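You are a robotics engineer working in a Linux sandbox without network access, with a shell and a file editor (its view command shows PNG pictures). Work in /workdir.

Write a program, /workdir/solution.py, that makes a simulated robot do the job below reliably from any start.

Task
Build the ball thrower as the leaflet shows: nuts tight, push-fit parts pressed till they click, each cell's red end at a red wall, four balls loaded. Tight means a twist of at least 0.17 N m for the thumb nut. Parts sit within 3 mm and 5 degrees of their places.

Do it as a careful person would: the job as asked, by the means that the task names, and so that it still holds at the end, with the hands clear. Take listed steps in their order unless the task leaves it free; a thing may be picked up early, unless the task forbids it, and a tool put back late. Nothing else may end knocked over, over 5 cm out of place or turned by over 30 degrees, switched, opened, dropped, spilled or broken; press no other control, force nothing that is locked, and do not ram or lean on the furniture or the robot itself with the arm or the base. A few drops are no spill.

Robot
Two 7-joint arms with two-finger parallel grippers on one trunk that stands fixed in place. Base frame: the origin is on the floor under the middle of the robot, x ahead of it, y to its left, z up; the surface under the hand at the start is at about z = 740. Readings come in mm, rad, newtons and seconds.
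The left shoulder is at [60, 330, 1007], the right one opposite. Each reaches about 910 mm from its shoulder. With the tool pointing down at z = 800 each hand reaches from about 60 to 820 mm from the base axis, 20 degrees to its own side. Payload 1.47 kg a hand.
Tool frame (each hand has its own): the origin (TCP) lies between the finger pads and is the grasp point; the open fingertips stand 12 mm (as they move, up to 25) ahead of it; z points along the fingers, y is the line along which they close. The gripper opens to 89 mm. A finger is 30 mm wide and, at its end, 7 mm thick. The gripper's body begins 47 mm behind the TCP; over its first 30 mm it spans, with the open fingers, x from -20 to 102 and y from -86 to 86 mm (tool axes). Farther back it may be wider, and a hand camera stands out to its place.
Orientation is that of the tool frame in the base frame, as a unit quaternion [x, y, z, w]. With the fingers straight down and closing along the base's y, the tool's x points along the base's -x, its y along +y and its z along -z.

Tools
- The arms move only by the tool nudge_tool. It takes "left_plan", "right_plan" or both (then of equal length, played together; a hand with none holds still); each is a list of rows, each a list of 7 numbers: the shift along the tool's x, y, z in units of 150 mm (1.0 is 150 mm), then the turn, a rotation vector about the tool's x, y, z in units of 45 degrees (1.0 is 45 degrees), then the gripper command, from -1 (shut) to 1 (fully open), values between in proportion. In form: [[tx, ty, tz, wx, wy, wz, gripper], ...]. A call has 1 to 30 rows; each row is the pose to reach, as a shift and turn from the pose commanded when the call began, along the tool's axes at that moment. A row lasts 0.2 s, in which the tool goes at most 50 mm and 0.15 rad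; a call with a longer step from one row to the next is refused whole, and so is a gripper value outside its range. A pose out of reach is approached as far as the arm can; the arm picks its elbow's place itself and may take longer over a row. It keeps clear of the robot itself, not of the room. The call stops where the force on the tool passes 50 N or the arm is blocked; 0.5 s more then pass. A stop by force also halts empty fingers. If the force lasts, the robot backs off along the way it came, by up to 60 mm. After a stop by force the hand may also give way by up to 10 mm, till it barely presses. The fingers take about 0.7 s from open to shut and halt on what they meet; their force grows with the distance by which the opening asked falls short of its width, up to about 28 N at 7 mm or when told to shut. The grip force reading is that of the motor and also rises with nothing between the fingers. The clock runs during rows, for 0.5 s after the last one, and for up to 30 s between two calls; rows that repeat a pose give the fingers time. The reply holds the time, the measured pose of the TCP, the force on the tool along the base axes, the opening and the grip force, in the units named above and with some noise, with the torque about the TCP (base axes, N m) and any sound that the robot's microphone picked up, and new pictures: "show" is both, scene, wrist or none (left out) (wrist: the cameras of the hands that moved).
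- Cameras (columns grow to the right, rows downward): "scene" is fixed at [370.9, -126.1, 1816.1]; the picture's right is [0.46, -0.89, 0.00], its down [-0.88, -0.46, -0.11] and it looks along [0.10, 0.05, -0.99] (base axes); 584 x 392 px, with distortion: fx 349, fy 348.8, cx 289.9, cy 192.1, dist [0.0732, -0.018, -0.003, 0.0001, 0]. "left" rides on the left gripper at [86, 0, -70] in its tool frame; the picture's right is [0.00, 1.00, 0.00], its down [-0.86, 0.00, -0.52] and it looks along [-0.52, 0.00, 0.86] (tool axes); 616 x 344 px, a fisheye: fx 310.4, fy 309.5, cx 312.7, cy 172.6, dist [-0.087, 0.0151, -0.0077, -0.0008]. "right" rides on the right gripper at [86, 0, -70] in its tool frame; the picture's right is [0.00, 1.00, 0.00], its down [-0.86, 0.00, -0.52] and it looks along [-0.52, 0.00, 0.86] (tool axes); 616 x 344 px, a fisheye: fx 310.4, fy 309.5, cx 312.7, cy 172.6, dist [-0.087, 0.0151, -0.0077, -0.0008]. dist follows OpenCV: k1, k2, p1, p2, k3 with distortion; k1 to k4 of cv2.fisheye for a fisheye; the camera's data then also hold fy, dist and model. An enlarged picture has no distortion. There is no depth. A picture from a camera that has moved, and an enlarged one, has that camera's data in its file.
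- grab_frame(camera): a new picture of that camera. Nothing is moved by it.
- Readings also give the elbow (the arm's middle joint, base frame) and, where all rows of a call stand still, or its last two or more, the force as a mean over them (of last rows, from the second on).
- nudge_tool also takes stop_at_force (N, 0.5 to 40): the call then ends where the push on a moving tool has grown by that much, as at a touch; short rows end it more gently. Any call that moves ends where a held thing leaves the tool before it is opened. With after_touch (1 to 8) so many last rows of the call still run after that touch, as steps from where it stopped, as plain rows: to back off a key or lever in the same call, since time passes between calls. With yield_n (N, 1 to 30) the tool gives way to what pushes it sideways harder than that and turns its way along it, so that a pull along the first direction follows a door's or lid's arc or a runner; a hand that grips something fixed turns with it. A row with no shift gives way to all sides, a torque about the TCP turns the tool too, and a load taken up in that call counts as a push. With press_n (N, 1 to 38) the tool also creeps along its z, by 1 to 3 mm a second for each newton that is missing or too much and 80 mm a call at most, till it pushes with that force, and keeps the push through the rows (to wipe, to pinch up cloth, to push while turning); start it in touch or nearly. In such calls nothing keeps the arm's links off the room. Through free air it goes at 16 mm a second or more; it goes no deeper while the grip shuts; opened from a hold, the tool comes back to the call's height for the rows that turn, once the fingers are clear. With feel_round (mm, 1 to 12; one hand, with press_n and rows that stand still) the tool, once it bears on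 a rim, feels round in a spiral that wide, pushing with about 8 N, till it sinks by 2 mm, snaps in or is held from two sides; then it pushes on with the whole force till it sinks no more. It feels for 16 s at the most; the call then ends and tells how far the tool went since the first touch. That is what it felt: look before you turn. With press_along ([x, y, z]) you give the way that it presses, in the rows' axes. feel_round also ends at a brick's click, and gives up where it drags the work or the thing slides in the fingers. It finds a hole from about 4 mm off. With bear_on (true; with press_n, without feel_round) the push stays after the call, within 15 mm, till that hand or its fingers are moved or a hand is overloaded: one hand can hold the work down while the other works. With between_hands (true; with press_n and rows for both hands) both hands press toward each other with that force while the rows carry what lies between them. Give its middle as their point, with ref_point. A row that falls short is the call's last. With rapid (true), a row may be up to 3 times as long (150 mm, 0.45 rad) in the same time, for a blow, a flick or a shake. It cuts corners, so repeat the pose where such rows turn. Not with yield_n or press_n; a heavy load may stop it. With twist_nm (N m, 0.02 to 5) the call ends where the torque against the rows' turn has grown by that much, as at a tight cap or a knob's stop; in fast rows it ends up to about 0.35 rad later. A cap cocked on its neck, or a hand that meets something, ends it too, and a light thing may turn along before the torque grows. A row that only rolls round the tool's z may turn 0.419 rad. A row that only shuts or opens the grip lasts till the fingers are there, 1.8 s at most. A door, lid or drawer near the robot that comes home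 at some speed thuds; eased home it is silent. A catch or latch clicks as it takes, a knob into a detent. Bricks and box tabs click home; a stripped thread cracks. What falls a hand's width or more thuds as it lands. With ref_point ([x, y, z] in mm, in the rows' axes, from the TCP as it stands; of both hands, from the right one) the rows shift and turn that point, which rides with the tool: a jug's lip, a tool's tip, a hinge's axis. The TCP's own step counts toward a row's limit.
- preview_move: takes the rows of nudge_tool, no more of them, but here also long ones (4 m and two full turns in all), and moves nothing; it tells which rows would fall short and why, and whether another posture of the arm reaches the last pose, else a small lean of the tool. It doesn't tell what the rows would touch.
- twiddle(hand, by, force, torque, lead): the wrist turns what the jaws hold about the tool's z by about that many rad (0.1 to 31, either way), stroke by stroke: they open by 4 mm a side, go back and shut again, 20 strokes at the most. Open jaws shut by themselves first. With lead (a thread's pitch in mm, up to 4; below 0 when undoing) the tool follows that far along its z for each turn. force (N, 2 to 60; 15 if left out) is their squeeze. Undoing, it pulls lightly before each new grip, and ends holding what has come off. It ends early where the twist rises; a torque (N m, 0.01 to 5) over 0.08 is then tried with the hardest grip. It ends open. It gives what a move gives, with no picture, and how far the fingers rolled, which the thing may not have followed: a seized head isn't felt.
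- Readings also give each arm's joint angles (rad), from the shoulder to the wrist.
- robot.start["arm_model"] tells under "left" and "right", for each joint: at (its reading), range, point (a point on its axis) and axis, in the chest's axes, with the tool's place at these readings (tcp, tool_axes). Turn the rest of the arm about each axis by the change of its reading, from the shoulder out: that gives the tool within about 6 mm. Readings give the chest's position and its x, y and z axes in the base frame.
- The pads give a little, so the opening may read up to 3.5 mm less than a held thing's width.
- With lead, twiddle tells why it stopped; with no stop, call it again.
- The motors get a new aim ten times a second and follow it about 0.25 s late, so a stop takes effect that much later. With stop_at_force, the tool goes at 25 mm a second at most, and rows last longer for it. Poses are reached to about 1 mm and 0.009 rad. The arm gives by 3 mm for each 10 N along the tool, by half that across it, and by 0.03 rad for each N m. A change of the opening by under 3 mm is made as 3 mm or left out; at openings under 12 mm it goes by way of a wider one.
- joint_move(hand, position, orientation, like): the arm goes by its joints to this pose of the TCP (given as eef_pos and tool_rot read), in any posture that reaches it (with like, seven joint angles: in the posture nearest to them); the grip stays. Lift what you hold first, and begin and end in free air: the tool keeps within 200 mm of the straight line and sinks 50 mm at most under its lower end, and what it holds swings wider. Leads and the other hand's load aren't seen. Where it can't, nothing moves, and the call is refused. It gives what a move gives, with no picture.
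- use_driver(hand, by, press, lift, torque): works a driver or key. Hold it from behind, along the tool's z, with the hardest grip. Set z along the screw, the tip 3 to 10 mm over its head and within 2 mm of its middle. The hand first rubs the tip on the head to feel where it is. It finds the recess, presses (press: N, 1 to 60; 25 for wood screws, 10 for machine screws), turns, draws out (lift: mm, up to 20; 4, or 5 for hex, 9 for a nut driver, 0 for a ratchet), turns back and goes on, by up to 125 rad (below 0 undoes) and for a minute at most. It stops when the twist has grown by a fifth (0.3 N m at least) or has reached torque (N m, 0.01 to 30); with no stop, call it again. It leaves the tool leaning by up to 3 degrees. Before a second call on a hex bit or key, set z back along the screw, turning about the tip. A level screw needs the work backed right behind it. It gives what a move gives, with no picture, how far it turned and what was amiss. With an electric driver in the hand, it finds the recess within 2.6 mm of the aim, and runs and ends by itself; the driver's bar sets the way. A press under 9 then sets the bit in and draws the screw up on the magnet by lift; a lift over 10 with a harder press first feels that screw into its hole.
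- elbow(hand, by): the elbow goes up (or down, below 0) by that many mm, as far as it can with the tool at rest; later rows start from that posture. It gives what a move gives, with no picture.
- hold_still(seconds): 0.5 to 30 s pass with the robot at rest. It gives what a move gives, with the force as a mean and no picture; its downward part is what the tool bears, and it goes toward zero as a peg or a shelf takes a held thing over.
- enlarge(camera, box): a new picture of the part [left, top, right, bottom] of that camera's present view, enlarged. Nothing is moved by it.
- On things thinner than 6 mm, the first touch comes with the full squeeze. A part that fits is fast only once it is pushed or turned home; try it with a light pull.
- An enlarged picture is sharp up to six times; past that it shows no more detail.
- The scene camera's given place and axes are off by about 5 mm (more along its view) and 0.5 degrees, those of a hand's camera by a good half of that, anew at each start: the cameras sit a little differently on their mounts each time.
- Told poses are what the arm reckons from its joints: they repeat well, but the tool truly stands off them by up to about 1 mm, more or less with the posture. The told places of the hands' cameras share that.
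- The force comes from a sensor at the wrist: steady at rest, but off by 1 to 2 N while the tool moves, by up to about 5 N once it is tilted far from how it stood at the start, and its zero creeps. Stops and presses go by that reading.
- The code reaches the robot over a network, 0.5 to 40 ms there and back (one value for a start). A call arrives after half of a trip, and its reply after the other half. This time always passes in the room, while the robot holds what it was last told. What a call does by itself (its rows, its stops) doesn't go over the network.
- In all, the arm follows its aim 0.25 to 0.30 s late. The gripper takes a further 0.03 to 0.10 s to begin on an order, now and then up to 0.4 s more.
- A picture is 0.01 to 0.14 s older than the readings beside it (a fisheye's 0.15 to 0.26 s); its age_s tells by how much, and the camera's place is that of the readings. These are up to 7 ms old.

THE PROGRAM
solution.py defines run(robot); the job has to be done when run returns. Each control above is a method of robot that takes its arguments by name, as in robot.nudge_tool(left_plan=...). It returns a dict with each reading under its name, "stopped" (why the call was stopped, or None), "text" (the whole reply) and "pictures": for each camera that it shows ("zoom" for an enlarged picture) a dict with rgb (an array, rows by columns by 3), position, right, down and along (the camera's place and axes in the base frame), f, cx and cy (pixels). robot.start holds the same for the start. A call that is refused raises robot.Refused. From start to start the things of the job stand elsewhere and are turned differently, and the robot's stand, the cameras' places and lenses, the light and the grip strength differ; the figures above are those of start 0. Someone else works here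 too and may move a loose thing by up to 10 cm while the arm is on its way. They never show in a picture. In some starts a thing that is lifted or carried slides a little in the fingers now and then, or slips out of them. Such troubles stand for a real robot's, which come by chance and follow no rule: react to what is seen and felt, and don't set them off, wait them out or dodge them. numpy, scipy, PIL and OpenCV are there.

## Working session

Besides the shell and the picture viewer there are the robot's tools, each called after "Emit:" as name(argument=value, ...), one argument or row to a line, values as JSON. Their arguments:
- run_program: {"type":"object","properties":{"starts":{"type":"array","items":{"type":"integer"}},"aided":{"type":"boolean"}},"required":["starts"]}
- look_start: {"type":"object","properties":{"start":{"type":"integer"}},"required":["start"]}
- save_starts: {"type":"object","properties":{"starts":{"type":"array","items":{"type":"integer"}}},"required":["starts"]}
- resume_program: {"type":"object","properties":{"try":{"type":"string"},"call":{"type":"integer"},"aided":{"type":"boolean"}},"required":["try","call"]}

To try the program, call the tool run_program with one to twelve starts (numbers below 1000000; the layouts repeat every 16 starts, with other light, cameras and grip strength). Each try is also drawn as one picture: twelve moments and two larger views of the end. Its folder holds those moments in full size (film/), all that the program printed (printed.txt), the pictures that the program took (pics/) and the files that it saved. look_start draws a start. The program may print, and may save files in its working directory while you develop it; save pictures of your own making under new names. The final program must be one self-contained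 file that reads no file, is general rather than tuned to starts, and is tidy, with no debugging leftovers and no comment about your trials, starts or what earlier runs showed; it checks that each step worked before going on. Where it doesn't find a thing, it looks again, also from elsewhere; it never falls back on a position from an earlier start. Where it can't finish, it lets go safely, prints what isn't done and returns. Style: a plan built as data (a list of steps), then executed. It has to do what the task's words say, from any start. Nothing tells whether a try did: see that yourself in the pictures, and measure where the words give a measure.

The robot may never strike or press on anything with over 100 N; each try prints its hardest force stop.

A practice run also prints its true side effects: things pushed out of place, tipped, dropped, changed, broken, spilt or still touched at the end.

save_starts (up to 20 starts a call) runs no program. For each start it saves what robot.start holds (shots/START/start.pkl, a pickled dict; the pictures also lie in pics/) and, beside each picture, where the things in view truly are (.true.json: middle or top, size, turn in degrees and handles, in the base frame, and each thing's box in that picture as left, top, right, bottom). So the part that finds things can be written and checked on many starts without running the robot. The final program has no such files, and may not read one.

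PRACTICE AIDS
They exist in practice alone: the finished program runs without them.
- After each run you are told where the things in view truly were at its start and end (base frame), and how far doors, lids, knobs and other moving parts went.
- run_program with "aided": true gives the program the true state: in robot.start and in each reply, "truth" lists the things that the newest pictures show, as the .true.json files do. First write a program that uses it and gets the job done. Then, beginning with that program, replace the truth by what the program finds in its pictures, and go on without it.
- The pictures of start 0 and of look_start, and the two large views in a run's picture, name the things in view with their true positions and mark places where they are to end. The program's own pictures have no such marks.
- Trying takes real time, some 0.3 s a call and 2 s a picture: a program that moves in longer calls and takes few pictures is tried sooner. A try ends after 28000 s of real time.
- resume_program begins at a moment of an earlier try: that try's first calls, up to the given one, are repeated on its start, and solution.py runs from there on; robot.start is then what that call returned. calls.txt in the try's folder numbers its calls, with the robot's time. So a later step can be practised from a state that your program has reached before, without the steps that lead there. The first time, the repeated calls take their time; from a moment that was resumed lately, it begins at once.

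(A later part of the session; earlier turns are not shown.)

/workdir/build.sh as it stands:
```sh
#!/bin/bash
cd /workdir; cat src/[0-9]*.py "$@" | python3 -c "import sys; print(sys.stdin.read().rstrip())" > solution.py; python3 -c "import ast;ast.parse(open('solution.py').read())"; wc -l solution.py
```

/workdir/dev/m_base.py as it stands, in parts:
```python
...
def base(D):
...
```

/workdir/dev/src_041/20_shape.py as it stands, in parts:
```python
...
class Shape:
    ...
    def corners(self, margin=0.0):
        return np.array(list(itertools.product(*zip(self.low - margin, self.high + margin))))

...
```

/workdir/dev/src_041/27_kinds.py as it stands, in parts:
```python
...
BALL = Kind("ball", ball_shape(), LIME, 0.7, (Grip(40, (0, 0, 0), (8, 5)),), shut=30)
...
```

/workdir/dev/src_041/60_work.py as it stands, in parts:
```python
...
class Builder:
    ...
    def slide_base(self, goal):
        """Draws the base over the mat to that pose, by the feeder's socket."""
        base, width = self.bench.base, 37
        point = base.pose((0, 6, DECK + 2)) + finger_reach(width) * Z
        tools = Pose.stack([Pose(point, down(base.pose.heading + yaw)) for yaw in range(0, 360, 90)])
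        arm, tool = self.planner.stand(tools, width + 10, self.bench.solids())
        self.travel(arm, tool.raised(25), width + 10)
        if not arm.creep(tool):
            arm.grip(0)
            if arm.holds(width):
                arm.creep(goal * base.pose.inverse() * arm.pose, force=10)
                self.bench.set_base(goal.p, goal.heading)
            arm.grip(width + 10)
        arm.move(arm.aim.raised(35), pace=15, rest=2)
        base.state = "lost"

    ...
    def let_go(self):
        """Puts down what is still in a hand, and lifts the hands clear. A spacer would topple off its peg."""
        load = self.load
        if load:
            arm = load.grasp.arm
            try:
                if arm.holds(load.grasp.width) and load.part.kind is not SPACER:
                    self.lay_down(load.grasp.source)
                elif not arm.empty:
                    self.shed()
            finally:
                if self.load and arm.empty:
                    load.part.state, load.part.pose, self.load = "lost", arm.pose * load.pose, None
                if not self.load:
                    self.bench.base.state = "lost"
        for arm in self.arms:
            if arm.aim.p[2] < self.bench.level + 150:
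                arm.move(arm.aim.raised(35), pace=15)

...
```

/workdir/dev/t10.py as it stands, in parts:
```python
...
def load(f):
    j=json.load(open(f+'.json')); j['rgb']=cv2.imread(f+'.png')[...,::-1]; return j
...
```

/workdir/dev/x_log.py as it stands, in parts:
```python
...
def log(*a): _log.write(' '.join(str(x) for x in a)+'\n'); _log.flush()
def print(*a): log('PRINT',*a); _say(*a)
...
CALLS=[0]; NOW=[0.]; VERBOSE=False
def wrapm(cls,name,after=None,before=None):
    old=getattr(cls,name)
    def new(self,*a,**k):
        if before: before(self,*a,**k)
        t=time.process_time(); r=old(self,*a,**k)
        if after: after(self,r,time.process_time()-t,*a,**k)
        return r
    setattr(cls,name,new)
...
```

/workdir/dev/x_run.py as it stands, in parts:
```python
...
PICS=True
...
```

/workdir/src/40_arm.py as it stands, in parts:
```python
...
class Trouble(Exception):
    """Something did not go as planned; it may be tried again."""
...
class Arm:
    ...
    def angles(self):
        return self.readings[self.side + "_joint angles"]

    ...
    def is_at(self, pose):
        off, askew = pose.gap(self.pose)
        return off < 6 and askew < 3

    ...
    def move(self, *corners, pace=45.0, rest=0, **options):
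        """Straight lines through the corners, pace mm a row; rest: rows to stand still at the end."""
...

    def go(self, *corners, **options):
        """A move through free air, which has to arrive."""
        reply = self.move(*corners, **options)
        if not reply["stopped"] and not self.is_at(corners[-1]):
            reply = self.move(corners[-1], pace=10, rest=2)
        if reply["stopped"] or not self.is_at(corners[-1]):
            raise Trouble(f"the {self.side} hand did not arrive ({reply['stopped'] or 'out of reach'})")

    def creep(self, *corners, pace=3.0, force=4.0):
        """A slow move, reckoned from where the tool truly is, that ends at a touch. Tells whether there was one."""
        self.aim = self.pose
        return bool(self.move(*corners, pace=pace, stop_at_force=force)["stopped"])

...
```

```bash
cd /workdir; for r in 239 230 233; do echo "##### $r"; grep -E "^===|PRINT|adopt|shed|slid|SLIDE|plan |CAPPED|END|stopped" runs/041_start$r/log.txt | grep -v "touch$" | cut -c1-150 | awk '/=== 1 /{f=1} f' | grep -E -B1 -A1 "adopt|shed|slid|CAPPED|slipped|left the tool" | cut -c1-140 | head -90; done
```

```text
##### 239
PRINT right motor: test
  shedding
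  shed done
  base adopt loose [1.16 1.02 0.   0.   0.   0.06] sup 0.54 match 0.83 view 0.93
  plan left cost 3.8 lean 0,0 w 24 from [-184.1    -0.22   -0.02] up [ 0.   -0.01  1.  ] cpu 0.2
--
PRINT left spacer: test
  shedding
  shed done
  base adopt loose [ 1.47  1.4   0.    0.    0.   -0.02] sup 0.52 match 0.84 view 0.93
  plan left cost 3.1 lean 1,0 w 15 from [-171.08  -61.     -4.12] up [ 0.01 -0.01  1.  ] cpu 0.2
--
  [216.9] picked w 14.8 in hand vs plan [-0.85 -0.07 -0.67 -0.28 -0.03 -0.32] sup 0.44
     #135 [219.3]  {} p [498.  186.3 806.9] F [0.1 0.1 0.3] M [ 0.    0.01 -0.01] w 0.0 | stopped in row 9 (left hand): the held thing left 
PRINT right spacer: the left hand did not arrive (stopped in row 9 (left hand): the held thing left the tool; the commanded pose is now the 
  base adopt loose [1.09 1.01 0.   0.   0.   0.35] sup 0.50 match 0.83 view 0.93
  plan left cost 27.8 lean 0,0 w 31.2 from [-177.55  -19.27    5.52] up [ 1.   -0.07 -0.01] RELAY to [-252.32   -7.97    7.5 ] up [-1.  0. -
--
PRINT right spacer: the left hand did not arrive (out of reach)
  shedding
  shed done
  base adopt loose [ 0.19 -0.03  0.    0.    0.   -0.01] sup 0.51 match 0.83 view 0.93
  plan left cost 20.3 lean 30,60 w 15.0 from [-246.14    7.28    7.12] up [-0.81 -0.58  0.01] RELAY to [-245.9     6.17    0.  ] up [0. 0. 1
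--
PRINT right spacer: the left hand did not arrive (out of reach)
  shedding
  shed done
PRINT Mind: the left forearm leant on something, up to 50 N
--
     #195 [362.7] joint_move {'hand': 'left'} p [ 560.5  227.1 1147.5] F [-1.6 -1.1 -0.5] M [ 0.05 -0.17  0.24] w 88.7 | the left upper arm 
  base adopt loose [ 1.11 -1.7   0.    0.    0.   -0.11] sup 0.44 match 0.84 view 0.96
  plan left cost 3.6 lean 1,0 w 15 from [-254.1     7.37   31.15] up [-0.   -0.01 -1.  ] cpu 0.1
--
SLIDE by [33.1  0.   0. ] plate [171.22  36.04  11.11]
  sliding base from [536.83   8.67 748.67] -95.07454171681566 to [533.9  -24.3  748.67] -95.07454171681566
  slid base [533.9  -24.3  748.67] -95.07454171681566
  base adopt loose [-6.23  1.36  0.    0.    0.   -0.39] sup 0.55 match 0.84 view 0.92
=== 4 clamp plate after call 240 t=452.3 real 796
  plan NONE from [144.11  35.66  11.11] up [-0.  0.  1.] cpu 14.3
  sliding base from [535.8  -18.22 748.67] -95.46176531315632 to [537.45   6.72 748.91] -94.99810051342573
  slid base [537.45   6.72 748.67] -94.99810051342573
  base adopt loose [ 3.28 -2.46  0.    0.    0.    0.27] sup 0.45 match 0.84 view 0.96
  plan right cost 4.6 lean 0,0 w 42 from [166.27  36.69  11.11] up [-0.  0.  1.] cpu 0.1
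--
PRINT left flywheel: test
  shedding
  shed done
  base adopt loose [ 0.78  1.12  0.    0.    0.   -0.07] sup 0.46 match 0.78 view 0.96
  plan right cost 3.8 lean 0,0 w 56 from [244.44 155.01   0.16] up [ 0.01 -0.    1.  ] cpu 0.2
--
PRINT front cell: test
  shedding
  shed done
  base adopt loose [3.83 0.74 0.   0.   0.   0.3 ] sup 0.42 match 0.76 view 0.97
  base adopt loose [0. 0. 0. 0. 0. 0.] sup 0.41 match 0.76 view 0.93
  base adopt loose [0. 0. 0. 0. 0. 0.] sup 0.08 match 0.66 view 0.51
  plan right cost 6.9 lean 10,10 w 18.3 from [322.57 -57.29   5.2 ] up [-1. -0.  0.] cpu 1.7
--
PRINT control board: test
  base adopt loose [4.18 0.08 0.   0.   0.   0.26] sup 0.44 match 0.72 view 0.92
  plan right cost 8.7 lean 0,0 w 30 from [246.26  15.22  -0.27] up [0. 0. 1.] cpu 0.3
  [911.1] picked w 30.1 in hand vs plan [-1.09  0.73 -0.15  0.03  0.11 -0.14] sup 0.39
PRINT control board: it has slipped in the fingers
  shedding
  shed done
  base adopt loose [-0.01 -0.29  0.    0.    0.   -0.  ] sup 0.41 match 0.73 view 0.96
  base adopt loose [0. 0. 0. 0. 0. 0.] sup 0.08 match 0.65 view 0.56
  base adopt loose [0. 0. 0. 0. 0. 0.] sup 0.10 match 0.69 view 0.48
  plan right cost 5.1 lean 0,0 w 30 from [179.35  45.9   -0.09] up [-0.  0.  1.] cpu 0.2
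--
PRINT feeder: test
  base adopt loose [3.87 0.14 0.   0.   0.   0.22] sup 0.41 match 0.71 view 0.92
  base adopt loose [0. 0. 0. 0. 0. 0.] sup 0.10 match 0.47 view 0.49
  plan left cost 10.2 lean 1,0 w 54 from [-182.27   88.4     0.63] up [ 0.01 -0.    1.  ] RELAY to [-283.06   -9.53    0.  ] up [0. 0. 1.] c
--
PRINT tube: test
  shedding
  shed done
  base adopt loose [0.38 0.92 0.   0.   0.   0.01] sup 0.39 match 0.71 view 0.94
  base adopt loose [0. 0. 0. 0. 0. 0.] sup 0.05 match 0.20 view 0.50
  plan left cost 3.5 lean 0,0 w 58 from [-196.39   12.25    1.02] up [-0.  0.  1.] cpu 0.0
--
PRINT second ball: test
  shedding
  shed done
  base adopt lost [0. 0. 0. 0. 0. 0.] sup 0.31 match 0.20 view 0.99
  base adopt loose [ 0.7  -1.21  0.    0.    0.   -0.18] sup 0.33 match 0.81 view 1.00
  base adopt loose [0. 0. 0. 0. 0. 0.] sup 0.03 match 0.68 view 0.71
  base adopt loose [0. 0. 0. 0. 0. 0.] sup 0.01 match 0.67 view 0.65
  plan left cost 3.9 lean 0,0 w 40 from [-195.94   43.65   19.84] up [0. 0. 1.] cpu 0.1
##### 230
PRINT right motor: test
  shedding
  shed done
  base adopt loose [-1.08 -0.15  0.    0.    0.   -0.4 ] sup 0.43 match 0.84 view 0.95
  plan right cost 3.8 lean 0,0 w 24 from [ 29.17 155.48   0.08] up [-0. -0.  1.] cpu 0.2
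--
PRINT left spacer: test
  shedding
  shed done
  base adopt loose [-0.11  0.05  0.    0.    0.   -0.16] sup 0.41 match 0.84 view 0.96
  base adopt loose [0. 0. 0. 0. 0. 0.] sup 0.40 match 0.84 view 0.96
  base adopt loose [0. 0. 0. 0. 0. 0.] sup 0.40 match 0.84 view 0.96
  plan left cost 3.2 lean 0,0 w 15 from [-168.72  -60.35    0.05] up [-0.  0.  1.] cpu 0.2
--
SLIDE by [32.14  0.    0.  ] plate [170.26  35.72   9.33]
  sliding base from [522.86 -90.68 748.82] -89.71779657254879 to [ 523.02 -122.82  748.82] -89.71779657254879
  slid base [ 523.02 -122.82  748.82] -89.71779657254879
  base adopt loose [-5.52 -0.33  0.    0.    0.   -0.26] sup 0.40 match 0.83 view 0.95
  base adopt loose [0. 0. 0. 0. 0. 0.] sup 0.40 match 0.83 view 0.94
  base adopt loose [0. 0. 0. 0. 0. 0.] sup 0.40 match 0.83 view 0.95
  base adopt loose [0. 0. 0. 0. 0. 0.] sup 0.40 match 0.83 view 0.95
=== 4 clamp plate after call 197 t=351.1 real 612
  plan NONE from [143.47  36.7    9.33] up [ 0. -0.  1.] cpu 6.2
  sliding base from [ 522.66 -117.31  748.82] -89.97708206637039 to [523.56 -90.98 747.89] -89.83380610962008
  slid base [523.56 -90.98 748.82] -89.83380610962008
  base adopt loose [ 4.62  1.98  0.    0.    0.   -0.62] sup 0.43 match 0.83 view 0.98
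  plan right cost 4.3 lean 0,0 w 42 from [164.89  35.18   9.33] up [ 0. -0.  1.] cpu 0.1
--
PRINT left flywheel: test
  shedding
  shed done
  base adopt loose [-1.23 -1.04  0.    0.    0.   -0.25] sup 0.38 match 0.79 view 0.97
  base adopt loose [0. 0. 0. 0. 0. 0.] sup 0.11 match 0.66 view 0.42
  base adopt loose [0. 0. 0. 0. 0. 0.] sup 0.10 match 0.30 view 0.85
  plan right cost 3.5 lean 0,0 w 56 from [328.37 157.8   -0.23] up [0. 0. 1.] cpu 0.4
--
PRINT front cell: test
  shedding
  shed done
  base adopt loose [ 0.32 -0.47  0.    0.    0.    0.06] sup 0.39 match 0.76 view 0.98
  base adopt loose [0. 0. 0. 0. 0. 0.] sup 0.18 match 0.64 view 0.21
  base adopt loose [0. 0. 0. 0. 0. 0.] sup 0.06 match 0.27 view 0.83
  plan left cost 6.4 lean 10,10 w 18.3 from [-195.72   -5.69    8.96] up [1. 0. 0.] cpu 1.6
--
PRINT control board: test
  base adopt loose [ 0.31 -0.21  0.    0.    0.    0.04] sup 0.38 match 0.72 view 0.97
  base adopt loose [0. 0. 0. 0. 0. 0.] sup 0.07 match 0.29 view 0.88
  base adopt loose [0. 0. 0. 0. 0. 0.] sup 0.05 match 0.17 view 0.51
  plan right cost 8.4 lean 0,0 w 30 from [250.11  16.75   0.01] up [ 0. -0.  1.] cpu 0.3
--
     #447 [838.0]  {} p [ 661.2 -151.6  818. ] F [-0.6  0.   0.1] M [ 0.01 -0.09  0.01] w 0.0 | stopped in row 24 (right hand): the held thi
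PRINT servo: the right hand did not arrive (stopped in row 24 (right hand): the held thing left the tool; the commanded pose is now the meas
  base adopt loose [ 0.34 -1.36  0.    0.    0.    0.38] sup 0.37 match 0.69 view 0.97
  base adopt loose [0. 0. 0. 0. 0. 0.] sup 0.10 match 0.24 view 0.89
  base adopt loose [0. 0. 0. 0. 0. 0.] sup 0.04 match 0.16 view 0.55
  plan right cost 16.9 lean 14,60 w 12.0 from [ 82.54 127.3   10.87] up [0.96 0.   0.27] RELAY to [315.95 -34.64   0.  ] up [0. 0. 1.] cpu 3
--
PRINT feeder: test
  base adopt loose [-0.64 -0.8   0.    0.    0.    0.19] sup 0.37 match 0.68 view 0.97
  base adopt loose [0. 0. 0. 0. 0. 0.] sup 0.13 match 0.16 view 0.72
  base adopt loose [0. 0. 0. 0. 0. 0.] sup 0.04 match 0.24 view 0.45
  plan right cost 9.9 lean 0,0 w 54 from [-182.72   85.73    1.39] up [-0. -0.  1.] RELAY to [263.28 -18.76   0.  ] up [0. 0. 1.] cpu 2.7
--
PRINT tube: test
  shedding
  shed done
  base adopt loose [-0.03 -0.21  0.    0.    0.   -0.06] sup 0.38 match 0.64 view 0.94
  plan left cost 3.6 lean 0,0 w 58 from [-196.52    1.91    1.37] up [0. 0. 1.] cpu 0.0
--
PRINT second ball: test
  shedding
  shed done
  base adopt lost [0. 0. 0. 0. 0. 0.] sup 0.12 match 0.28 view 0.97
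  base adopt lost [0. 0. 0. 0. 0. 0.] sup 0.28 match 0.72 view 1.00
  base adopt lost [0. 0. 0. 0. 0. 0.] sup 0.02 match 0.70 view 0.41
  base adopt lost [0. 0. 0. 0. 0. 0.] sup 0.04 match 0.58 view 0.22
  base adopt lost [0. 0. 0. 0. 0. 0.] sup 0.28 match 0.60 view 1.00
  base adopt lost [0. 0. 0. 0. 0. 0.] sup 0.10 match 0.32 view 0.86
  base adopt loose [-0.57 -0.58  0.    0.    0.   -0.23] sup 0.36 match 0.72 view 0.99
  plan left cost 3.9 lean 0,0 w 40 from [-203.04   12.5    19.82] up [-0.  0.  1.] cpu 0.1
--
PRINT third ball: test
CAPPED
END 1367.4 real 2703 cpu 125
##### 233
PRINT right motor: test
  shedding
  shed done
  base adopt loose [-0.43  0.01  0.    0.    0.    0.05] sup 0.47 match 0.84 view 0.96
  plan left cost 4.0 lean 0,0 w 24 from [-179.65    3.3     0.03] up [0.01 0.   1.  ] cpu 0.2
--
PRINT left spacer: test
  shedding
  shed done
  base adopt loose [-0.32  0.72  0.    0.    0.    0.1 ] sup 0.45 match 0.85 view 0.96
  plan left cost 3.2 lean 0,0 w 15 from [-171.35  -61.12   -0.03] up [0. 0. 1.] cpu 0.3
--
SLIDE by [32.28  0.    0.  ] plate [170.52  33.26   8.48]
  sliding base from [597.76  16.74 748.12] -84.24422280818199 to [601.   -15.38 748.12] -84.24422280818199
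  slid base [601.   -15.38 748.12] -84.24422280818199
  base adopt loose [-25.88  -2.11   0.     0.     0.     0.06] sup 0.45 match 0.84 view 0.90
=== 4 clamp plate after call 163 t=276.1 real 500
--
PRINT left flywheel: test
  shedding
  shed done
  base adopt loose [0.28 0.15 0.   0.   0.   0.04] sup 0.46 match 0.81 view 0.97
  plan right cost 3.9 lean 0,0 w 56 from [330.65  70.62  21.18] up [-0. -0. -1.] cpu 0.3
--
PRINT front cell: test
  shedding
  shed done
  base adopt loose [-0.64  2.76  0.    0.    0.   -0.09] sup 0.46 match 0.79 view 0.98
  plan left cost 7.3 lean 10,10 w 18.3 from [-201.24   -4.98    8.6 ] up [-1.  0. -0.] cpu 2.0
--
     #313 [600.0]  {} p [569.8 210.3 826.2] F [-0.2  0.6  0.4] M [-0.08 -0.05 -0.03] w 0.0 | stopped in row 23 (left hand): the held thing l
PRINT front cell: the left hand did not arrive (stopped in row 23 (left hand): the held thing left the tool; the commanded pose is now the m
  base adopt loose [-0.15  0.01  0.    0.    0.    0.02] sup 0.46 match 0.80 view 0.98
  plan left cost 13.2 lean 0,0 w 18.3 from [-211.2    21.45    8.99] up [-0.78  0.63 -0.  ] RELAY to [-312.6   -25.52    9.12] up [1. 0. 0.]
--
PRINT control board: test
  base adopt loose [-0.8   0.44  0.    0.    0.   -0.11] sup 0.47 match 0.76 view 0.98
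  plan right cost 9.2 lean 0,0 w 30 from [250.43  13.61  -0.68] up [-0. -0.  1.] cpu 0.3
--
PRINT feeder: test
  base adopt loose [-0.44  0.79  0.    0.    0.   -0.09] sup 0.44 match 0.74 view 0.98
  plan left cost 13.1 lean 0,0 w 54 from [-162.32  148.73    0.18] up [-0.01 -0.    1.  ] RELAY to [-312.33  -24.17    0.  ] up [0. 0. 1.] c
--
PRINT tube: test
  shedding
  shed done
  base adopt loose [ 0.09 -0.3   0.    0.    0.    0.02] sup 0.44 match 0.71 view 0.95
  plan left cost 3.7 lean 0,0 w 58 from [-189.3     8.7     0.31] up [ 0.   -0.01  1.  ] cpu 0.0
--
PRINT second ball: test
  shedding
  shed done
  base adopt lost [0. 0. 0. 0. 0. 0.] sup 0.32 match 0.08 view 0.88
  base adopt loose [ 0.12  0.39  0.    0.    0.   -0.02] sup 0.46 match 0.76 view 1.00
  plan left cost 4.0 lean 0,0 w 40 from [-202.22   18.67   20.33] up [ 0. -0.  1.] cpu 0.1
--
PRINT third ball: test
  base adopt lost [0. 0. 0. 0. 0. 0.] sup 0.32 match 0.01 view 0.91
  base adopt loose [ 0.02  0.74  0.    0.    0.   -0.03] sup 0.46 match 0.75 view 1.00
  plan left cost 4.4 lean 0,0 w 40 from [-257.93  154.38   21.7 ] up [-0. -0.  1.] cpu 0.1
```

```bash
cd /workdir; awk '/^SLIDE/,/=== 4 /' runs/041_start233/log.txt | cut -c1-200; awk '/^SLIDE/,/=== 5 /' runs/041_start230/log.txt | grep -E "stop_at_force|sli" | cut -c1-200 | head -12; echo; wc -l /tmp/new.txt; grep -E "BAD|NONE|Error" /tmp/new.txt; awk '/=== 13 /,/=== 14 /' runs/041_start230/log.txt | cut -c1-200 | grep -v adopt | head -40
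```

```text
SLIDE by [32.28  0.    0.  ] plate [170.52  33.26   8.48]
  sliding base from [597.76  16.74 748.12] -84.24422280818199 to [601.   -15.38 748.12] -84.24422280818199
     #151 [255.5]  {'stop_at_force': 4.0} p [603.4  17.8 792.3] F [-0.5  0.   0.3] M [-0.01 -0.07 -0.01] w 46.8 | 
     #153 [258.1]  {'stop_at_force': 10} p [604.1  10.5 792.2] F [-1.  -2.1  0.2] M [ 0.05 -0.04 -0.09] w 36.4 | stopped in row 5 (left hand): touch
  slid base [601.   -15.38 748.12] -84.24422280818199
     #158 [267.4] joint_move {'hand': 'left'} p [ 479.3  310.7 1007. ] F [-0.2  0.2  0.1] M [-0.04 -0.04 -0.01] w 47.3 | 
     #159 [269.2] joint_move {'hand': 'left'} p [ 249.   355.2 1007.1] F [-0.4  0.6  0.5] M [-0.07 -0.05 -0.01] w 47.3 | 
     #160 [270.9] joint_move {'hand': 'right'} p [ 480.2 -309.7 1006.5] F [0.1 0.1 0. ] M [-0.02  0.01  0.  ] w 0.0 | 
   #163 identify base at [-25.88  -2.11  -0.65] up [-0. -0.  1.] sup 0.45 match 0.84 flat False sure True cpu 1.4
  base adopt loose [-25.88  -2.11   0.     0.     0.     0.06] sup 0.45 match 0.84 view 0.90
  #162 [276.1] looked round right eye [-39.67 -48.95 244.67] missing [] cpu 2.4 level 748.1
=== 4 clamp plate after call 163 t=276.1 real 500
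  sliding base from [522.86 -90.68 748.82] -89.71779657254879 to [ 523.02 -122.82  748.82] -89.71779657254879
     #186 [339.2]  {'stop_at_force': 4.0} p [528.7 -90.3 792.6] F [-0.4  0.7  0.9] M [-0.1  -0.06  0.  ] w 47.2 | 
     #188 [343.8]  {'stop_at_force': 10} p [ 528.7 -117.7  793.1] F [-0.5  0.7  0.4] M [-0.03 -0.06  0.12] w 36.4 | stopped in row 11 (right hand): touch
  slid base [ 523.02 -122.82  748.82] -89.71779657254879
  sliding base from [ 522.66 -117.31  748.82] -89.97708206637039 to [523.56 -90.98 747.89] -89.83380610962008
     #199 [371.6]  {'stop_at_force': 4.0} p [ 528.8 -116.9  793.1] F [-0.6  0.6  0.3] M [-0.09 -0.08  0.  ] w 47.2 | 
     #201 [375.2]  {'stop_at_force': 10} p [531.3 -95.  792.8] F [1.  2.7 0.6] M [ 0.09 -0.25 -0.08] w 36.4 | stopped in row 9 (right hand): touch
  slid base [523.56 -90.98 748.82] -89.83380610962008
     #211 [393.6]  {'stop_at_force': 6} p [ 560.3 -263.   777. ] F [-0.4  0.5  0.7] M [-0.07 -0.05  0.  ] w 56.0 | 
     #216 [402.1]  {'stop_at_force': 4.0} p [475.1 -93.5 860.2] F [-0.4  0.1 -0.4] M [-0.01 -0.05  0.  ] w 42.0 | 
     #217 [405.9]  {'stop_at_force': 4.0} p [475.9 -94.8 820.9] F [-0.2  0.3  0.9] M [-0.07 -0.03  0.  ] w 42.0 | stopped in row 15 (right hand): touch

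13 /tmp/new.txt
15 tube lay 13 at [-60. 133.] NONE
=== 13 servo after call 440 t=825.6 real 1505
  plan right cost 3.3 lean 0,0 w 12 from [238.82 -47.89  -0.09] up [0. 0. 1.] cpu 0.2
  #442 [829.2] looked round right eye [150.09 -47.71 142.5 ] missing [] cpu 0.0 level 748.8
  #443 located servo [241.1  -47.84   0.02] flat True sup 0.64
     #444 [831.4]  {'stop_at_force': 6} p [ 470.  -335.4  791.5] F [-0.6  0.1  0.4] M [ 0.   -0.07  0.01] w 27.6 | 
  [832.6] picked w 12.0 in hand vs plan [ 0.03  0.52 -0.06 -0.28 -0.03 -0.26] sup 0.53
     #447 [838.0]  {} p [ 661.2 -151.6  818. ] F [-0.6  0.   0.1] M [ 0.01 -0.09  0.01] w 0.0 | stopped in row 24 (right hand): the held thing left the tool; the commanded pose is now the measured one
PRINT servo: the right hand did not arrive (stopped in row 24 (right hand): the held thing left the tool; the commanded pose is now the measured one)
   #451 identify base at [ 0.34 -1.36 -0.45] up [-0.  0.  1.] sup 0.37 match 0.69 flat False sure False cpu 1.1
   #452 identify base at [157.32  62.26  -3.01] up [-0. -0.  1.] sup 0.10 match 0.24 flat True sure False cpu 0.7
   #453 identify base at [-212.82  -81.73   -2.95] up [0. 0. 1.] sup 0.04 match 0.16 flat True sure False cpu 0.3
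   #454 identify servo at [ 82.54 127.3   10.87] up [0.96 0.   0.27] sup 0.42 match 0.86 flat True sure False cpu 2.2
  #450 [842.4] looked round right eye [-57.89 -55.76 239.41] missing [] cpu 5.4 level 748.8
  plan right cost 16.9 lean 14,60 w 12.0 from [ 82.54 127.3   10.87] up [0.96 0.   0.27] RELAY to [315.95 -34.64   0.  ] up [0. 0. 1.] cpu 3.3
     #456 [858.4]  {'stop_at_force': 6} p [ 652.7 -161.5  827.9] F [-0.4  0.1  0.5] M [ 0.01 -0.04  0.02] w 25.6 | 
  #457 [858.4] looked round right eye [-35.01 161.11 128.34] missing [] cpu 0.0 level 748.8
  #458 located servo [ 82.55 128.19   9.47] flat False sup 0.62
     #459 [861.1]  {'stop_at_force': 6} p [ 653.3 -161.6  784.9] F [-0.1 -0.1  0.5] M [ 0.03 -0.01  0.01] w 25.6 | 
  [862.3] picked w 12.0 in hand vs plan [ 0.81  0.93 -0.62  0.3  -0.87  0.26] sup 0.50
  #464 load moved [ 1.3  -0.51  0.07  0.12 -0.03 -0.03] sup [0.52, 0.5] w 12.0
     #465 [873.1]  {'stop_at_force': 3} p [ 473.5 -396.5  780.6] F [-0.1 -0.3  0.4] M [ 0.03 -0.02  0.04] w 12.0 | stopped in row 9 (right hand): touch
  plan right cost 4.3 lean 0,0 w 12 from [316.3  -35.59   5.21] up [-0.  0.  1.] cpu 0.0
     #470 [888.2] joint_move {'hand': 'right'} p [ 480.1 -310.7 1006.4] F [-0.5  0.4  0.7] M [-0.06 -0.05  0.  ] w 20.4 | 
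     #473 [902.3]  {'stop_at_force': 6} p [ 482.5 -415.4  824.3] F [-0.5 -0.3  0.5] M [ 0.06 -0.06  0.01] w 26.5 | 
  #474 [902.3] looked round right eye [394.22   8.08 148.11] missing [] cpu 0.0 level 748.8
   #475 identify servo at [316.82 -33.86   2.46] up [ 0.21 -0.1   0.97] sup 0.64 match 0.79 flat False sure True cpu 1.8
  #475 located servo [316.82 -33.86   2.46] flat False sup 0.49
  re-plan [ -1.32  -1.24  -2.75  -6.17 -12.26  -0.57]
  plan right cost 5.6 lean 6,10 w 12 from [316.82 -33.86   2.46] up [ 0.21 -0.1   0.97] cpu 0.0
  #477 [906.3] looked round right eye [407.68   2.12 146.6 ] missing [] cpu 0.0 level 748.8
  #478 located servo [316.61 -33.68   2.53] flat False sup 0.25
     #479 [908.7]  {'stop_at_force': 6} p [ 483.8 -421.3  793.1] F [-0.4  0.4  0.6] M [-0.05 -0.05  0.  ] w 26.5 | 
  [909.9] picked w 12.0 in hand vs plan [ 1.34  0.53 -1.54  1.3  -1.43 -0.69] sup 0.47
  #484 base [ 0.19  0.57 -0.04] camera dz -1.3 sup 0.32 0.37 level 748.8
  #484 load moved [-1.5   0.39  0.01 -0.14  0.03  0.02] sup [0.51, 0.52] w 12.0
     #485 [920.7]  {'stop_at_force': 4.0} p [582.2 -98.8 848.3] F [-0.4 -0.1  0.1] M [ 0.02 -0.05 -0.01] w 12.0 | 
     #486 [922.2]  {'stop_at_force': 4.0} p [583.1 -98.3 844.2] F [-0.5 -0.2  0.4] M [ 0.02 -0.06 -0.01] w 12.0 | stopped in row 5 (right hand): touch
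      touch at [-0.15  0.13  6.65  0.25  0.22  0.28]
     #487 [924.2]  {'press_n': 7, 'yield_n': 1.5} p [582.8 -98.5 844.1] F [-1.6 -1.1  6.4] M [ 0.02 -0.09 -0.04] w 12.0 | 
      pressed to [ 0.05 -0.17  6.55  0.09  0.21  0.19]
```

```bash
cd /workdir; python3 - <<'E'
p='/workdir/src/40_arm.py'; s=open(p).read()
old=s[s.index('    def go(self, *corners, **options):'):s.index('    def creep(')]
new='''    def go(self, *corners, **options):
        """A move through free air, which has to arrive; from a goal out of reach it goes back the way it came."""
        reply = self.move(*corners, **options)
        if not reply["stopped"] and not self.is_at(corners[-1]):
            reply = self.move(corners[-1], pace=10, rest=2)
        if reply["stopped"]:
            raise Trouble(f"the {self.side} hand did not arrive ({reply['stopped']})")
        if not self.is_at(corners[-1]):
            self.move(*corners[::-1], **options)
            raise Trouble(f"the {self.side} hand could not reach its goal")

'''
s=s.replace(old,new); open(p,'w').write(s)
p='/workdir/src/60_work.py'; s=open(p).read()
s=s.replace("arm.pose, force=10)","arm.pose, force=18)")
s=s.replace("""                if not self.load:
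                    self.bench.base.state = "lost"
""","""                if not self.load and load.part.kind is not BALL:
                    self.bench.base.state = "lost"
""")
open(p,'w').write(s)
E
export OMP_NUM_THREADS=1
timeout 150 python3 dev/t42.py 3 3 1 3 0 2 12 13 14 > /tmp/new.txt 2>&1 &
timeout 150 python3 dev/t42.py 4 3 1 15 14 13 7 5 > /tmp/new2.txt 2>&1; wait; wc -l /tmp/new.txt /tmp/new2.txt; grep -E "BAD|NONE|Error" /tmp/new.txt /tmp/new2.txt; python3 - <<'E'
import re
for f in ('/tmp/new.txt','/tmp/new2.txt'):
    v=[(float(a),float(b)) for a,b in re.findall(r'\[(\d\.\d) (-?\d\.\d\d)\]',open(f).read())]
    print(f,len(v),sorted(a for a,b in v)[-8:],sorted(b for a,b in v)[:12])
E
```

```text
  26 /tmp/new.txt
  20 /tmp/new2.txt
  46 total
/tmp/new.txt:12 knob lay 4 at [254.  46.] NONE
/tmp/new2.txt:15 tube lay 9 at [-86. 165.] NONE
/tmp/new2.txt:5 thumb nut lay 13 at [-294.  -49.] NONE
/tmp/new2.txt:15 tube lay 6 at [-113.  200.] NONE
/tmp/new.txt 165 [2.3, 2.3, 2.3, 2.3, 2.4, 2.4, 2.4, 2.4] [0.17, 0.23, 0.23, 0.23, 0.23, 0.23, 0.24, 0.25, 0.25, 0.26, 0.26, 0.26]
/tmp/new2.txt 100 [2.2, 2.3, 2.3, 2.3, 2.4, 2.4, 2.4, 2.4] [0.19, 0.21, 0.21, 0.21, 0.23, 0.24, 0.24, 0.25, 0.25, 0.26, 0.26, 0.29]
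```

```bash
cd /workdir; cat > dev/x_cfg.py <<'E'
CAP=1500; LAST=4; PICS=False
JM={}
def _joints(self,r,t,name,**a):
    if name in('nudge_tool','joint_move') and (abs(self.angles[4])>1.8 or self.angles[5]<0.3 or abs(self.angles[2])>0.6): log(f'     #{CALLS[0]} JOINTS {self.side}',np.array(self.angles),np.array(r[self.side+'_elbow']))
wrapm(Arm,'call',_joints)
E
./build.sh dev/x_log.py dev/x_run.py dev/x_drop.py dev/x_cfg.py
```

```text
2500 solution.py
```

Emit:
run_program(
  starts=[239,23,3,28,230],
)

```text
start 239: the program ran to its end; ended at 648 s after 277 calls; force stops 0; side effects: none; picture: runs/042_start239/film.png
truly, at the start (base frame, mm): thrower base middle [538.0, 10.0, 781.0], turned -95.0 degrees; clamp plate middle [557.0, -162.0, 760.0], turned -5.0 degrees; motor middle [558.0, 179.0, 781.0], turned -95.0 degrees; spacer middle [494.0, 185.0, 764.0], turned -95.0 degrees; motor middle [564.0, 239.0, 781.0], turned -95.0 degrees; spacer middle [499.0, 240.0, 764.0], turned -95.0 degrees; practice ball middle [652.0, 321.0, 768.0], turned -95.0 degrees; practice ball middle [645.0, 252.0, 768.0], turned -95.0 degrees; practice ball middle [721.0, 315.0, 768.0], turned -95.0 degrees; practice ball middle [715.0, 245.0, 768.0], turned -95.0 degrees; thumb nut middle [510.0, 304.0, 755.0], turned -95.0 degrees; flywheel middle [670.0, -248.0, 759.0], turned -95.0 degrees; lithium cell middle [453.0, -313.0, 757.0], turned -95.0 degrees; thumb nut middle [515.0, 364.0, 755.0], turned -95.0 degrees; flywheel middle [662.0, -337.0, 759.0], turned -95.0 degrees; lithium cell middle [508.0, -318.0, 757.0], turned -95.0 degrees
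truly, at the end (base frame, mm): thrower base middle [538.0, 10.0, 781.0], turned -95.0 degrees; clamp plate middle [557.0, -162.0, 760.0], turned -5.0 degrees; motor middle [493.0, 62.0, 799.0], turned -91.0 degrees; spacer middle [497.0, 111.0, 782.0], turned -114.0 degrees; motor middle [484.0, -32.0, 799.0], turned -9.0 degrees; spacer middle [521.0, 75.0, 773.0], turned -67.0 degrees; practice ball middle [652.0, 321.0, 768.0], turned -95.0 degrees; practice ball middle [645.0, 252.0, 768.0], turned -95.0 degrees; practice ball middle [721.0, 315.0, 768.0], turned -95.0 degrees; practice ball middle [715.0, 245.0, 768.0], turned -95.0 degrees; thumb nut middle [510.0, 304.0, 755.0], turned -95.0 degrees; flywheel middle [670.0, -248.0, 759.0], turned -95.0 degrees; lithium cell middle [453.0, -313.0, 757.0], turned -95.0 degrees; thumb nut middle [515.0, 364.0, 755.0], turned -95.0 degrees; flywheel middle [662.0, -337.0, 759.0], turned -95.0 degrees; lithium cell middle [508.0, -318.0, 757.0], turned -95.0 degrees
left motor: the left hand did not arrive (dropped for the test)
left motor: done
right motor: the left hand did not arrive (dropped for the test)
right motor: the fingers met something on their way to the motor
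right motor: the fingers met something on their way to the motor
right motor: the fingers met something on their way to the motor
right motor: the fingers met something on their way to the motor
right motor: the motor could not be gripped where it lay
right motor: the fingers met something on their way to the motor
right motor: the fingers met something on their way to the motor
right motor: done
left spacer: the left hand did not arrive (dropped for the test)
left spacer: done
right spacer: the left hand did not arrive (dropped for the test)
right spacer: the spacer is not where it was
right spacer: the spacer is not where it was

start 23: the program ran to its end; ended at 481 s after 254 calls; force stops 0; side effects: none; picture: runs/042_start23/film.png
truly, at the start (base frame, mm): thrower base middle [613.0, 21.0, 781.0], turned -94.0 degrees; clamp plate middle [637.0, -151.0, 760.0], turned -4.0 degrees; motor middle [628.0, 190.0, 781.0], turned -94.0 degrees; spacer middle [563.0, 194.0, 764.0], turned -94.0 degrees; motor middle [632.0, 250.0, 781.0], turned -94.0 degrees; spacer middle [567.0, 249.0, 764.0], turned -94.0 degrees; practice ball middle [718.0, 335.0, 768.0], turned -94.0 degrees; practice ball middle [713.0, 265.0, 768.0], turned -94.0 degrees; practice ball middle [787.0, 331.0, 768.0], turned -94.0 degrees; practice ball middle [783.0, 261.0, 768.0], turned -94.0 degrees; thumb nut middle [576.0, 314.0, 755.0], turned -94.0 degrees; flywheel middle [752.0, -233.0, 759.0], turned -94.0 degrees; lithium cell middle [537.0, -305.0, 757.0], turned -94.0 degrees; thumb nut middle [580.0, 374.0, 755.0], turned -94.0 degrees; flywheel middle [746.0, -323.0, 759.0], turned -94.0 degrees; lithium cell middle [592.0, -308.0, 757.0],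 turned -94.0 degrees
truly, at the end (base frame, mm): thrower base middle [613.0, 21.0, 781.0], turned -94.0 degrees; clamp plate middle [637.0, -151.0, 760.0], turned -4.0 degrees; motor middle [560.0, -23.0, 799.0], turned -180.0 degrees; spacer middle [569.0, 120.0, 782.0], turned -103.0 degrees; motor middle [565.0, 72.0, 799.0], turned -137.0 degrees; spacer middle [556.0, -72.0, 782.0], turned -147.0 degrees; practice ball middle [718.0, 335.0, 768.0], turned -94.0 degrees; practice ball middle [713.0, 265.0, 768.0], turned -94.0 degrees; practice ball middle [787.0, 331.0, 768.0], turned -94.0 degrees; practice ball middle [783.0, 261.0, 768.0], turned -94.0 degrees; thumb nut middle [576.0, 314.0, 755.0], turned -94.0 degrees; flywheel middle [752.0, -233.0, 759.0], turned -94.0 degrees; lithium cell middle [537.0, -305.0, 757.0], turned -94.0 degrees; thumb nut middle [580.0, 374.0, 755.0], turned -94.0 degrees; flywheel middle [746.0, -323.0, 759.0], turned -94.0 degrees; lithium cell middle [592.0, -308.0, 757.0], turned -94.0 degrees
left motor: the left hand did not arrive (dropped for the test)
left motor: done
right motor: the right hand did not arrive (dropped for the test)
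right motor: the right hand did not arrive (stopped in row 9 (right hand): the held thing left the tool; the commanded pose is now the measured one)
right motor: done
left spacer: the left hand did not arrive (dropped for the test)
left spacer: done
right spacer: the left hand did not arrive (dropped for the test)
right spacer: done
The thrower is built and loaded.

start 3: the program ran to its end; ended at 725 s after 336 calls; force stops 0; side effects: none; picture: runs/042_start3/film.png
truly, at the start (base frame, mm): thrower base middle [541.0, -1.0, 781.0], turned -97.0 degrees; clamp plate middle [556.0, -174.0, 760.0], turned -7.0 degrees; motor middle [566.0, 167.0, 781.0], turned -97.0 degrees; spacer middle [502.0, 175.0, 764.0], turned -97.0 degrees; motor middle [573.0, 227.0, 781.0], turned -97.0 degrees; spacer middle [508.0, 229.0, 764.0], turned -97.0 degrees; practice ball middle [663.0, 307.0, 768.0], turned -97.0 degrees; practice ball middle [655.0, 237.0, 768.0], turned -97.0 degrees; practice ball middle [733.0, 298.0, 768.0], turned -97.0 degrees; practice ball middle [724.0, 229.0, 768.0], turned -97.0 degrees; thumb nut middle [521.0, 293.0, 755.0], turned -97.0 degrees; flywheel middle [666.0, -263.0, 759.0], turned -97.0 degrees; lithium cell middle [448.0, -322.0, 757.0], turned -97.0 degrees; thumb nut middle [528.0, 353.0, 755.0], turned -97.0 degrees; flywheel middle [655.0, -352.0, 759.0], turned -97.0 degrees; lithium cell middle [502.0, -329.0, 757.0], turned -97.0 degrees
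truly, at the end (base frame, mm): thrower base middle [541.0, -1.0, 781.0], turned -97.0 degrees; clamp plate middle [556.0, -174.0, 760.0], turned -7.0 degrees; motor middle [486.0, -43.0, 799.0], turned -43.0 degrees; spacer middle [480.0, -91.0, 782.0], turned 137.0 degrees; motor middle [497.0, 52.0, 799.0], turned 17.0 degrees; spacer middle [503.0, 100.0, 782.0], turned -109.0 degrees; practice ball middle [663.0, 307.0, 768.0], turned -97.0 degrees; practice ball middle [655.0, 237.0, 768.0], turned -97.0 degrees; practice ball middle [733.0, 298.0, 768.0], turned -97.0 degrees; practice ball middle [724.0, 229.0, 768.0], turned -97.0 degrees; thumb nut middle [521.0, 293.0, 755.0], turned -97.0 degrees; flywheel middle [666.0, -263.0, 759.0], turned -97.0 degrees; lithium cell middle [448.0, -322.0, 757.0], turned -97.0 degrees; thumb nut middle [528.0, 353.0, 755.0], turned -97.0 degrees; flywheel middle [655.0, -352.0, 759.0], turned -97.0 degrees; lithium cell middle [502.0, -329.0, 757.0], turned -97.0 degrees
left motor: the left hand did not arrive (dropped for the test)
left motor: done
right motor: the left hand did not arrive (dropped for the test)
right motor: done
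left spacer: the left hand did not arrive (dropped for the test)
left spacer: done
right spacer: the fingers met something on their way to the spacer
right spacer: the fingers met something on their way to the spacer
right spacer: the left hand did not arrive (dropped for the test)
right spacer: the fingers met something on their way to the spacer
right spacer: the fingers met something on their way to the spacer
right spacer: the spacer could not be gripped where it lay
right spacer: the fingers met something on their way to the spacer
right spacer: the fingers met something on their way to the spacer
right spacer: the fingers met something on their way to the spacer
Mind: the left forearm leant on something, up to 16 N
Mind: the left forearm leant on something, up to 34 N
right spacer: done
Mind: the left upper arm leant on something, up to 31 N
Mind: the left upper arm leant on something, up to 26 N
Mind: the left upper arm leant on something, up to 47 N
The thrower is built and loaded.

start 28: the program ran to its end; ended at 463 s after 247 calls; force stops 0; side effects: none; picture: runs/042_start28/film.png
truly, at the start (base frame, mm): thrower base middle [612.0, -86.0, 781.0], turned -92.0 degrees; clamp plate middle [641.0, -257.0, 760.0], turned -2.0 degrees; motor middle [623.0, 83.0, 781.0], turned -92.0 degrees; spacer middle [558.0, 86.0, 764.0], turned -92.0 degrees; motor middle [625.0, 143.0, 781.0], turned -92.0 degrees; spacer middle [560.0, 141.0, 764.0], turned -92.0 degrees; practice ball middle [708.0, 230.0, 768.0], turned -92.0 degrees; practice ball middle [706.0, 161.0, 768.0], turned -92.0 degrees; practice ball middle [778.0, 228.0, 768.0], turned -92.0 degrees; practice ball middle [776.0, 158.0, 768.0], turned -92.0 degrees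; thumb nut middle [567.0, 206.0, 755.0], turned -92.0 degrees; flywheel middle [758.0, -337.0, 759.0], turned -92.0 degrees; lithium cell middle [545.0, -414.0, 757.0], turned -92.0 degrees; thumb nut middle [570.0, 266.0, 755.0], turned -92.0 degrees; flywheel middle [755.0, -427.0, 759.0], turned -92.0 degrees; lithium cell middle [600.0, -416.0, 757.0], turned -92.0 degrees
truly, at the end (base frame, mm): thrower base middle [612.0, -86.0, 781.0], turned -92.0 degrees; clamp plate middle [641.0, -257.0, 760.0], turned -2.0 degrees; motor middle [564.0, -37.0, 799.0], turned -51.0 degrees; spacer middle [566.0, 11.0, 782.0], turned -91.0 degrees; motor middle [560.0, -132.0, 799.0], turned -131.0 degrees; spacer middle [559.0, -180.0, 782.0], turned -139.0 degrees; practice ball middle [708.0, 230.0, 768.0], turned -92.0 degrees; practice ball middle [706.0, 161.0, 768.0], turned -92.0 degrees; practice ball middle [778.0, 228.0, 768.0], turned -92.0 degrees; practice ball middle [776.0, 158.0, 768.0], turned -92.0 degrees; thumb nut middle [567.0, 206.0, 755.0], turned -92.0 degrees; flywheel middle [758.0, -337.0, 759.0], turned -92.0 degrees; lithium cell middle [545.0, -414.0, 757.0], turned -92.0 degrees; thumb nut middle [570.0, 266.0, 755.0], turned -92.0 degrees; flywheel middle [755.0, -427.0, 759.0], turned -92.0 degrees; lithium cell middle [600.0, -416.0, 757.0], turned -92.0 degrees
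left motor: the left hand did not arrive (dropped for the test)
left motor: done
right motor: the left hand did not arrive (dropped for the test)
right motor: done
left spacer: the left hand did not arrive (dropped for the test)
left spacer: done
right spacer: the right hand did not arrive (dropped for the test)
right spacer: done
The thrower is built and loaded.

start 230: the program ran to its end; ended at 728 s after 365 calls; force stops 0; side effects: none; picture: runs/042_start230/film.png
truly, at the start (base frame, mm): thrower base middle [522.0, -91.0, 781.0], turned -90.0 degrees; clamp plate middle [559.0, -261.0, 760.0], turned 0.0 degrees; motor middle [526.0, 79.0, 781.0], turned -90.0 degrees; spacer middle [461.0, 79.0, 764.0], turned -90.0 degrees; motor middle [526.0, 139.0, 781.0], turned -90.0 degrees; spacer middle [461.0, 134.0, 764.0], turned -90.0 degrees; practice ball middle [605.0, 229.0, 768.0], turned -90.0 degrees; practice ball middle [606.0, 159.0, 768.0], turned -90.0 degrees; practice ball middle [675.0, 230.0, 768.0], turned -90.0 degrees; practice ball middle [676.0, 160.0, 768.0], turned -90.0 degrees; thumb nut middle [466.0, 199.0, 755.0], turned -90.0 degrees; flywheel middle [679.0, -335.0, 759.0], turned -90.0 degrees; lithium cell middle [470.0, -421.0, 757.0], turned -90.0 degrees; thumb nut middle [465.0, 259.0, 755.0], turned -90.0 degrees; flywheel middle [680.0, -425.0, 759.0], turned -90.0 degrees; lithium cell middle [525.0, -421.0, 757.0], turned -90.0 degrees
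truly, at the end (base frame, mm): thrower base middle [523.0, -91.0, 781.0], turned -90.0 degrees; clamp plate middle [559.0, -261.0, 760.0], turned 0.0 degrees; motor middle [473.0, -44.0, 799.0], turned 11.0 degrees; spacer middle [472.0, 5.0, 782.0], turned -94.0 degrees; motor middle [473.0, -139.0, 799.0], turned 52.0 degrees; spacer middle [532.0, 63.0, 755.0], turned -46.0 degrees; practice ball middle [605.0, 229.0, 768.0], turned -90.0 degrees; practice ball middle [606.0, 159.0, 768.0], turned -90.0 degrees; practice ball middle [675.0, 230.0, 768.0], turned -90.0 degrees; practice ball middle [676.0, 160.0, 768.0], turned -90.0 degrees; thumb nut middle [466.0, 199.0, 755.0], turned -90.0 degrees; flywheel middle [679.0, -335.0, 759.0], turned -90.0 degrees; lithium cell middle [470.0, -421.0, 757.0], turned -90.0 degrees; thumb nut middle [465.0, 259.0, 755.0], turned -90.0 degrees; flywheel middle [680.0, -425.0, 759.0], turned -90.0 degrees; lithium cell middle [525.0, -421.0, 757.0], turned -90.0 degrees
left motor: the left hand did not arrive (dropped for the test)
left motor: done
right motor: the right hand did not arrive (dropped for the test)
right motor: done
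left spacer: the left hand did not arrive (dropped for the test)
left spacer: done
right spacer: the right hand did not arrive (dropped for the test)
right spacer: the spacer is not where it was
right spacer: the spacer is not where it was
right spacer: the spacer is not where it was
right spacer: the spacer is not where it was
right spacer: the spacer is not where it was
right spacer: the spacer is not where it was
right spacer: the spacer is not where it was
right spacer: the spacer is not where it was
right spacer: the spacer is not where it was
right spacer: the spacer is not where it was
right spacer: the spacer is not where it was
right spacer: the spacer is not where it was
right spacer: the spacer is not where it was
right spacer: the spacer is not where it was
right spacer: the spacer is not where it was
```

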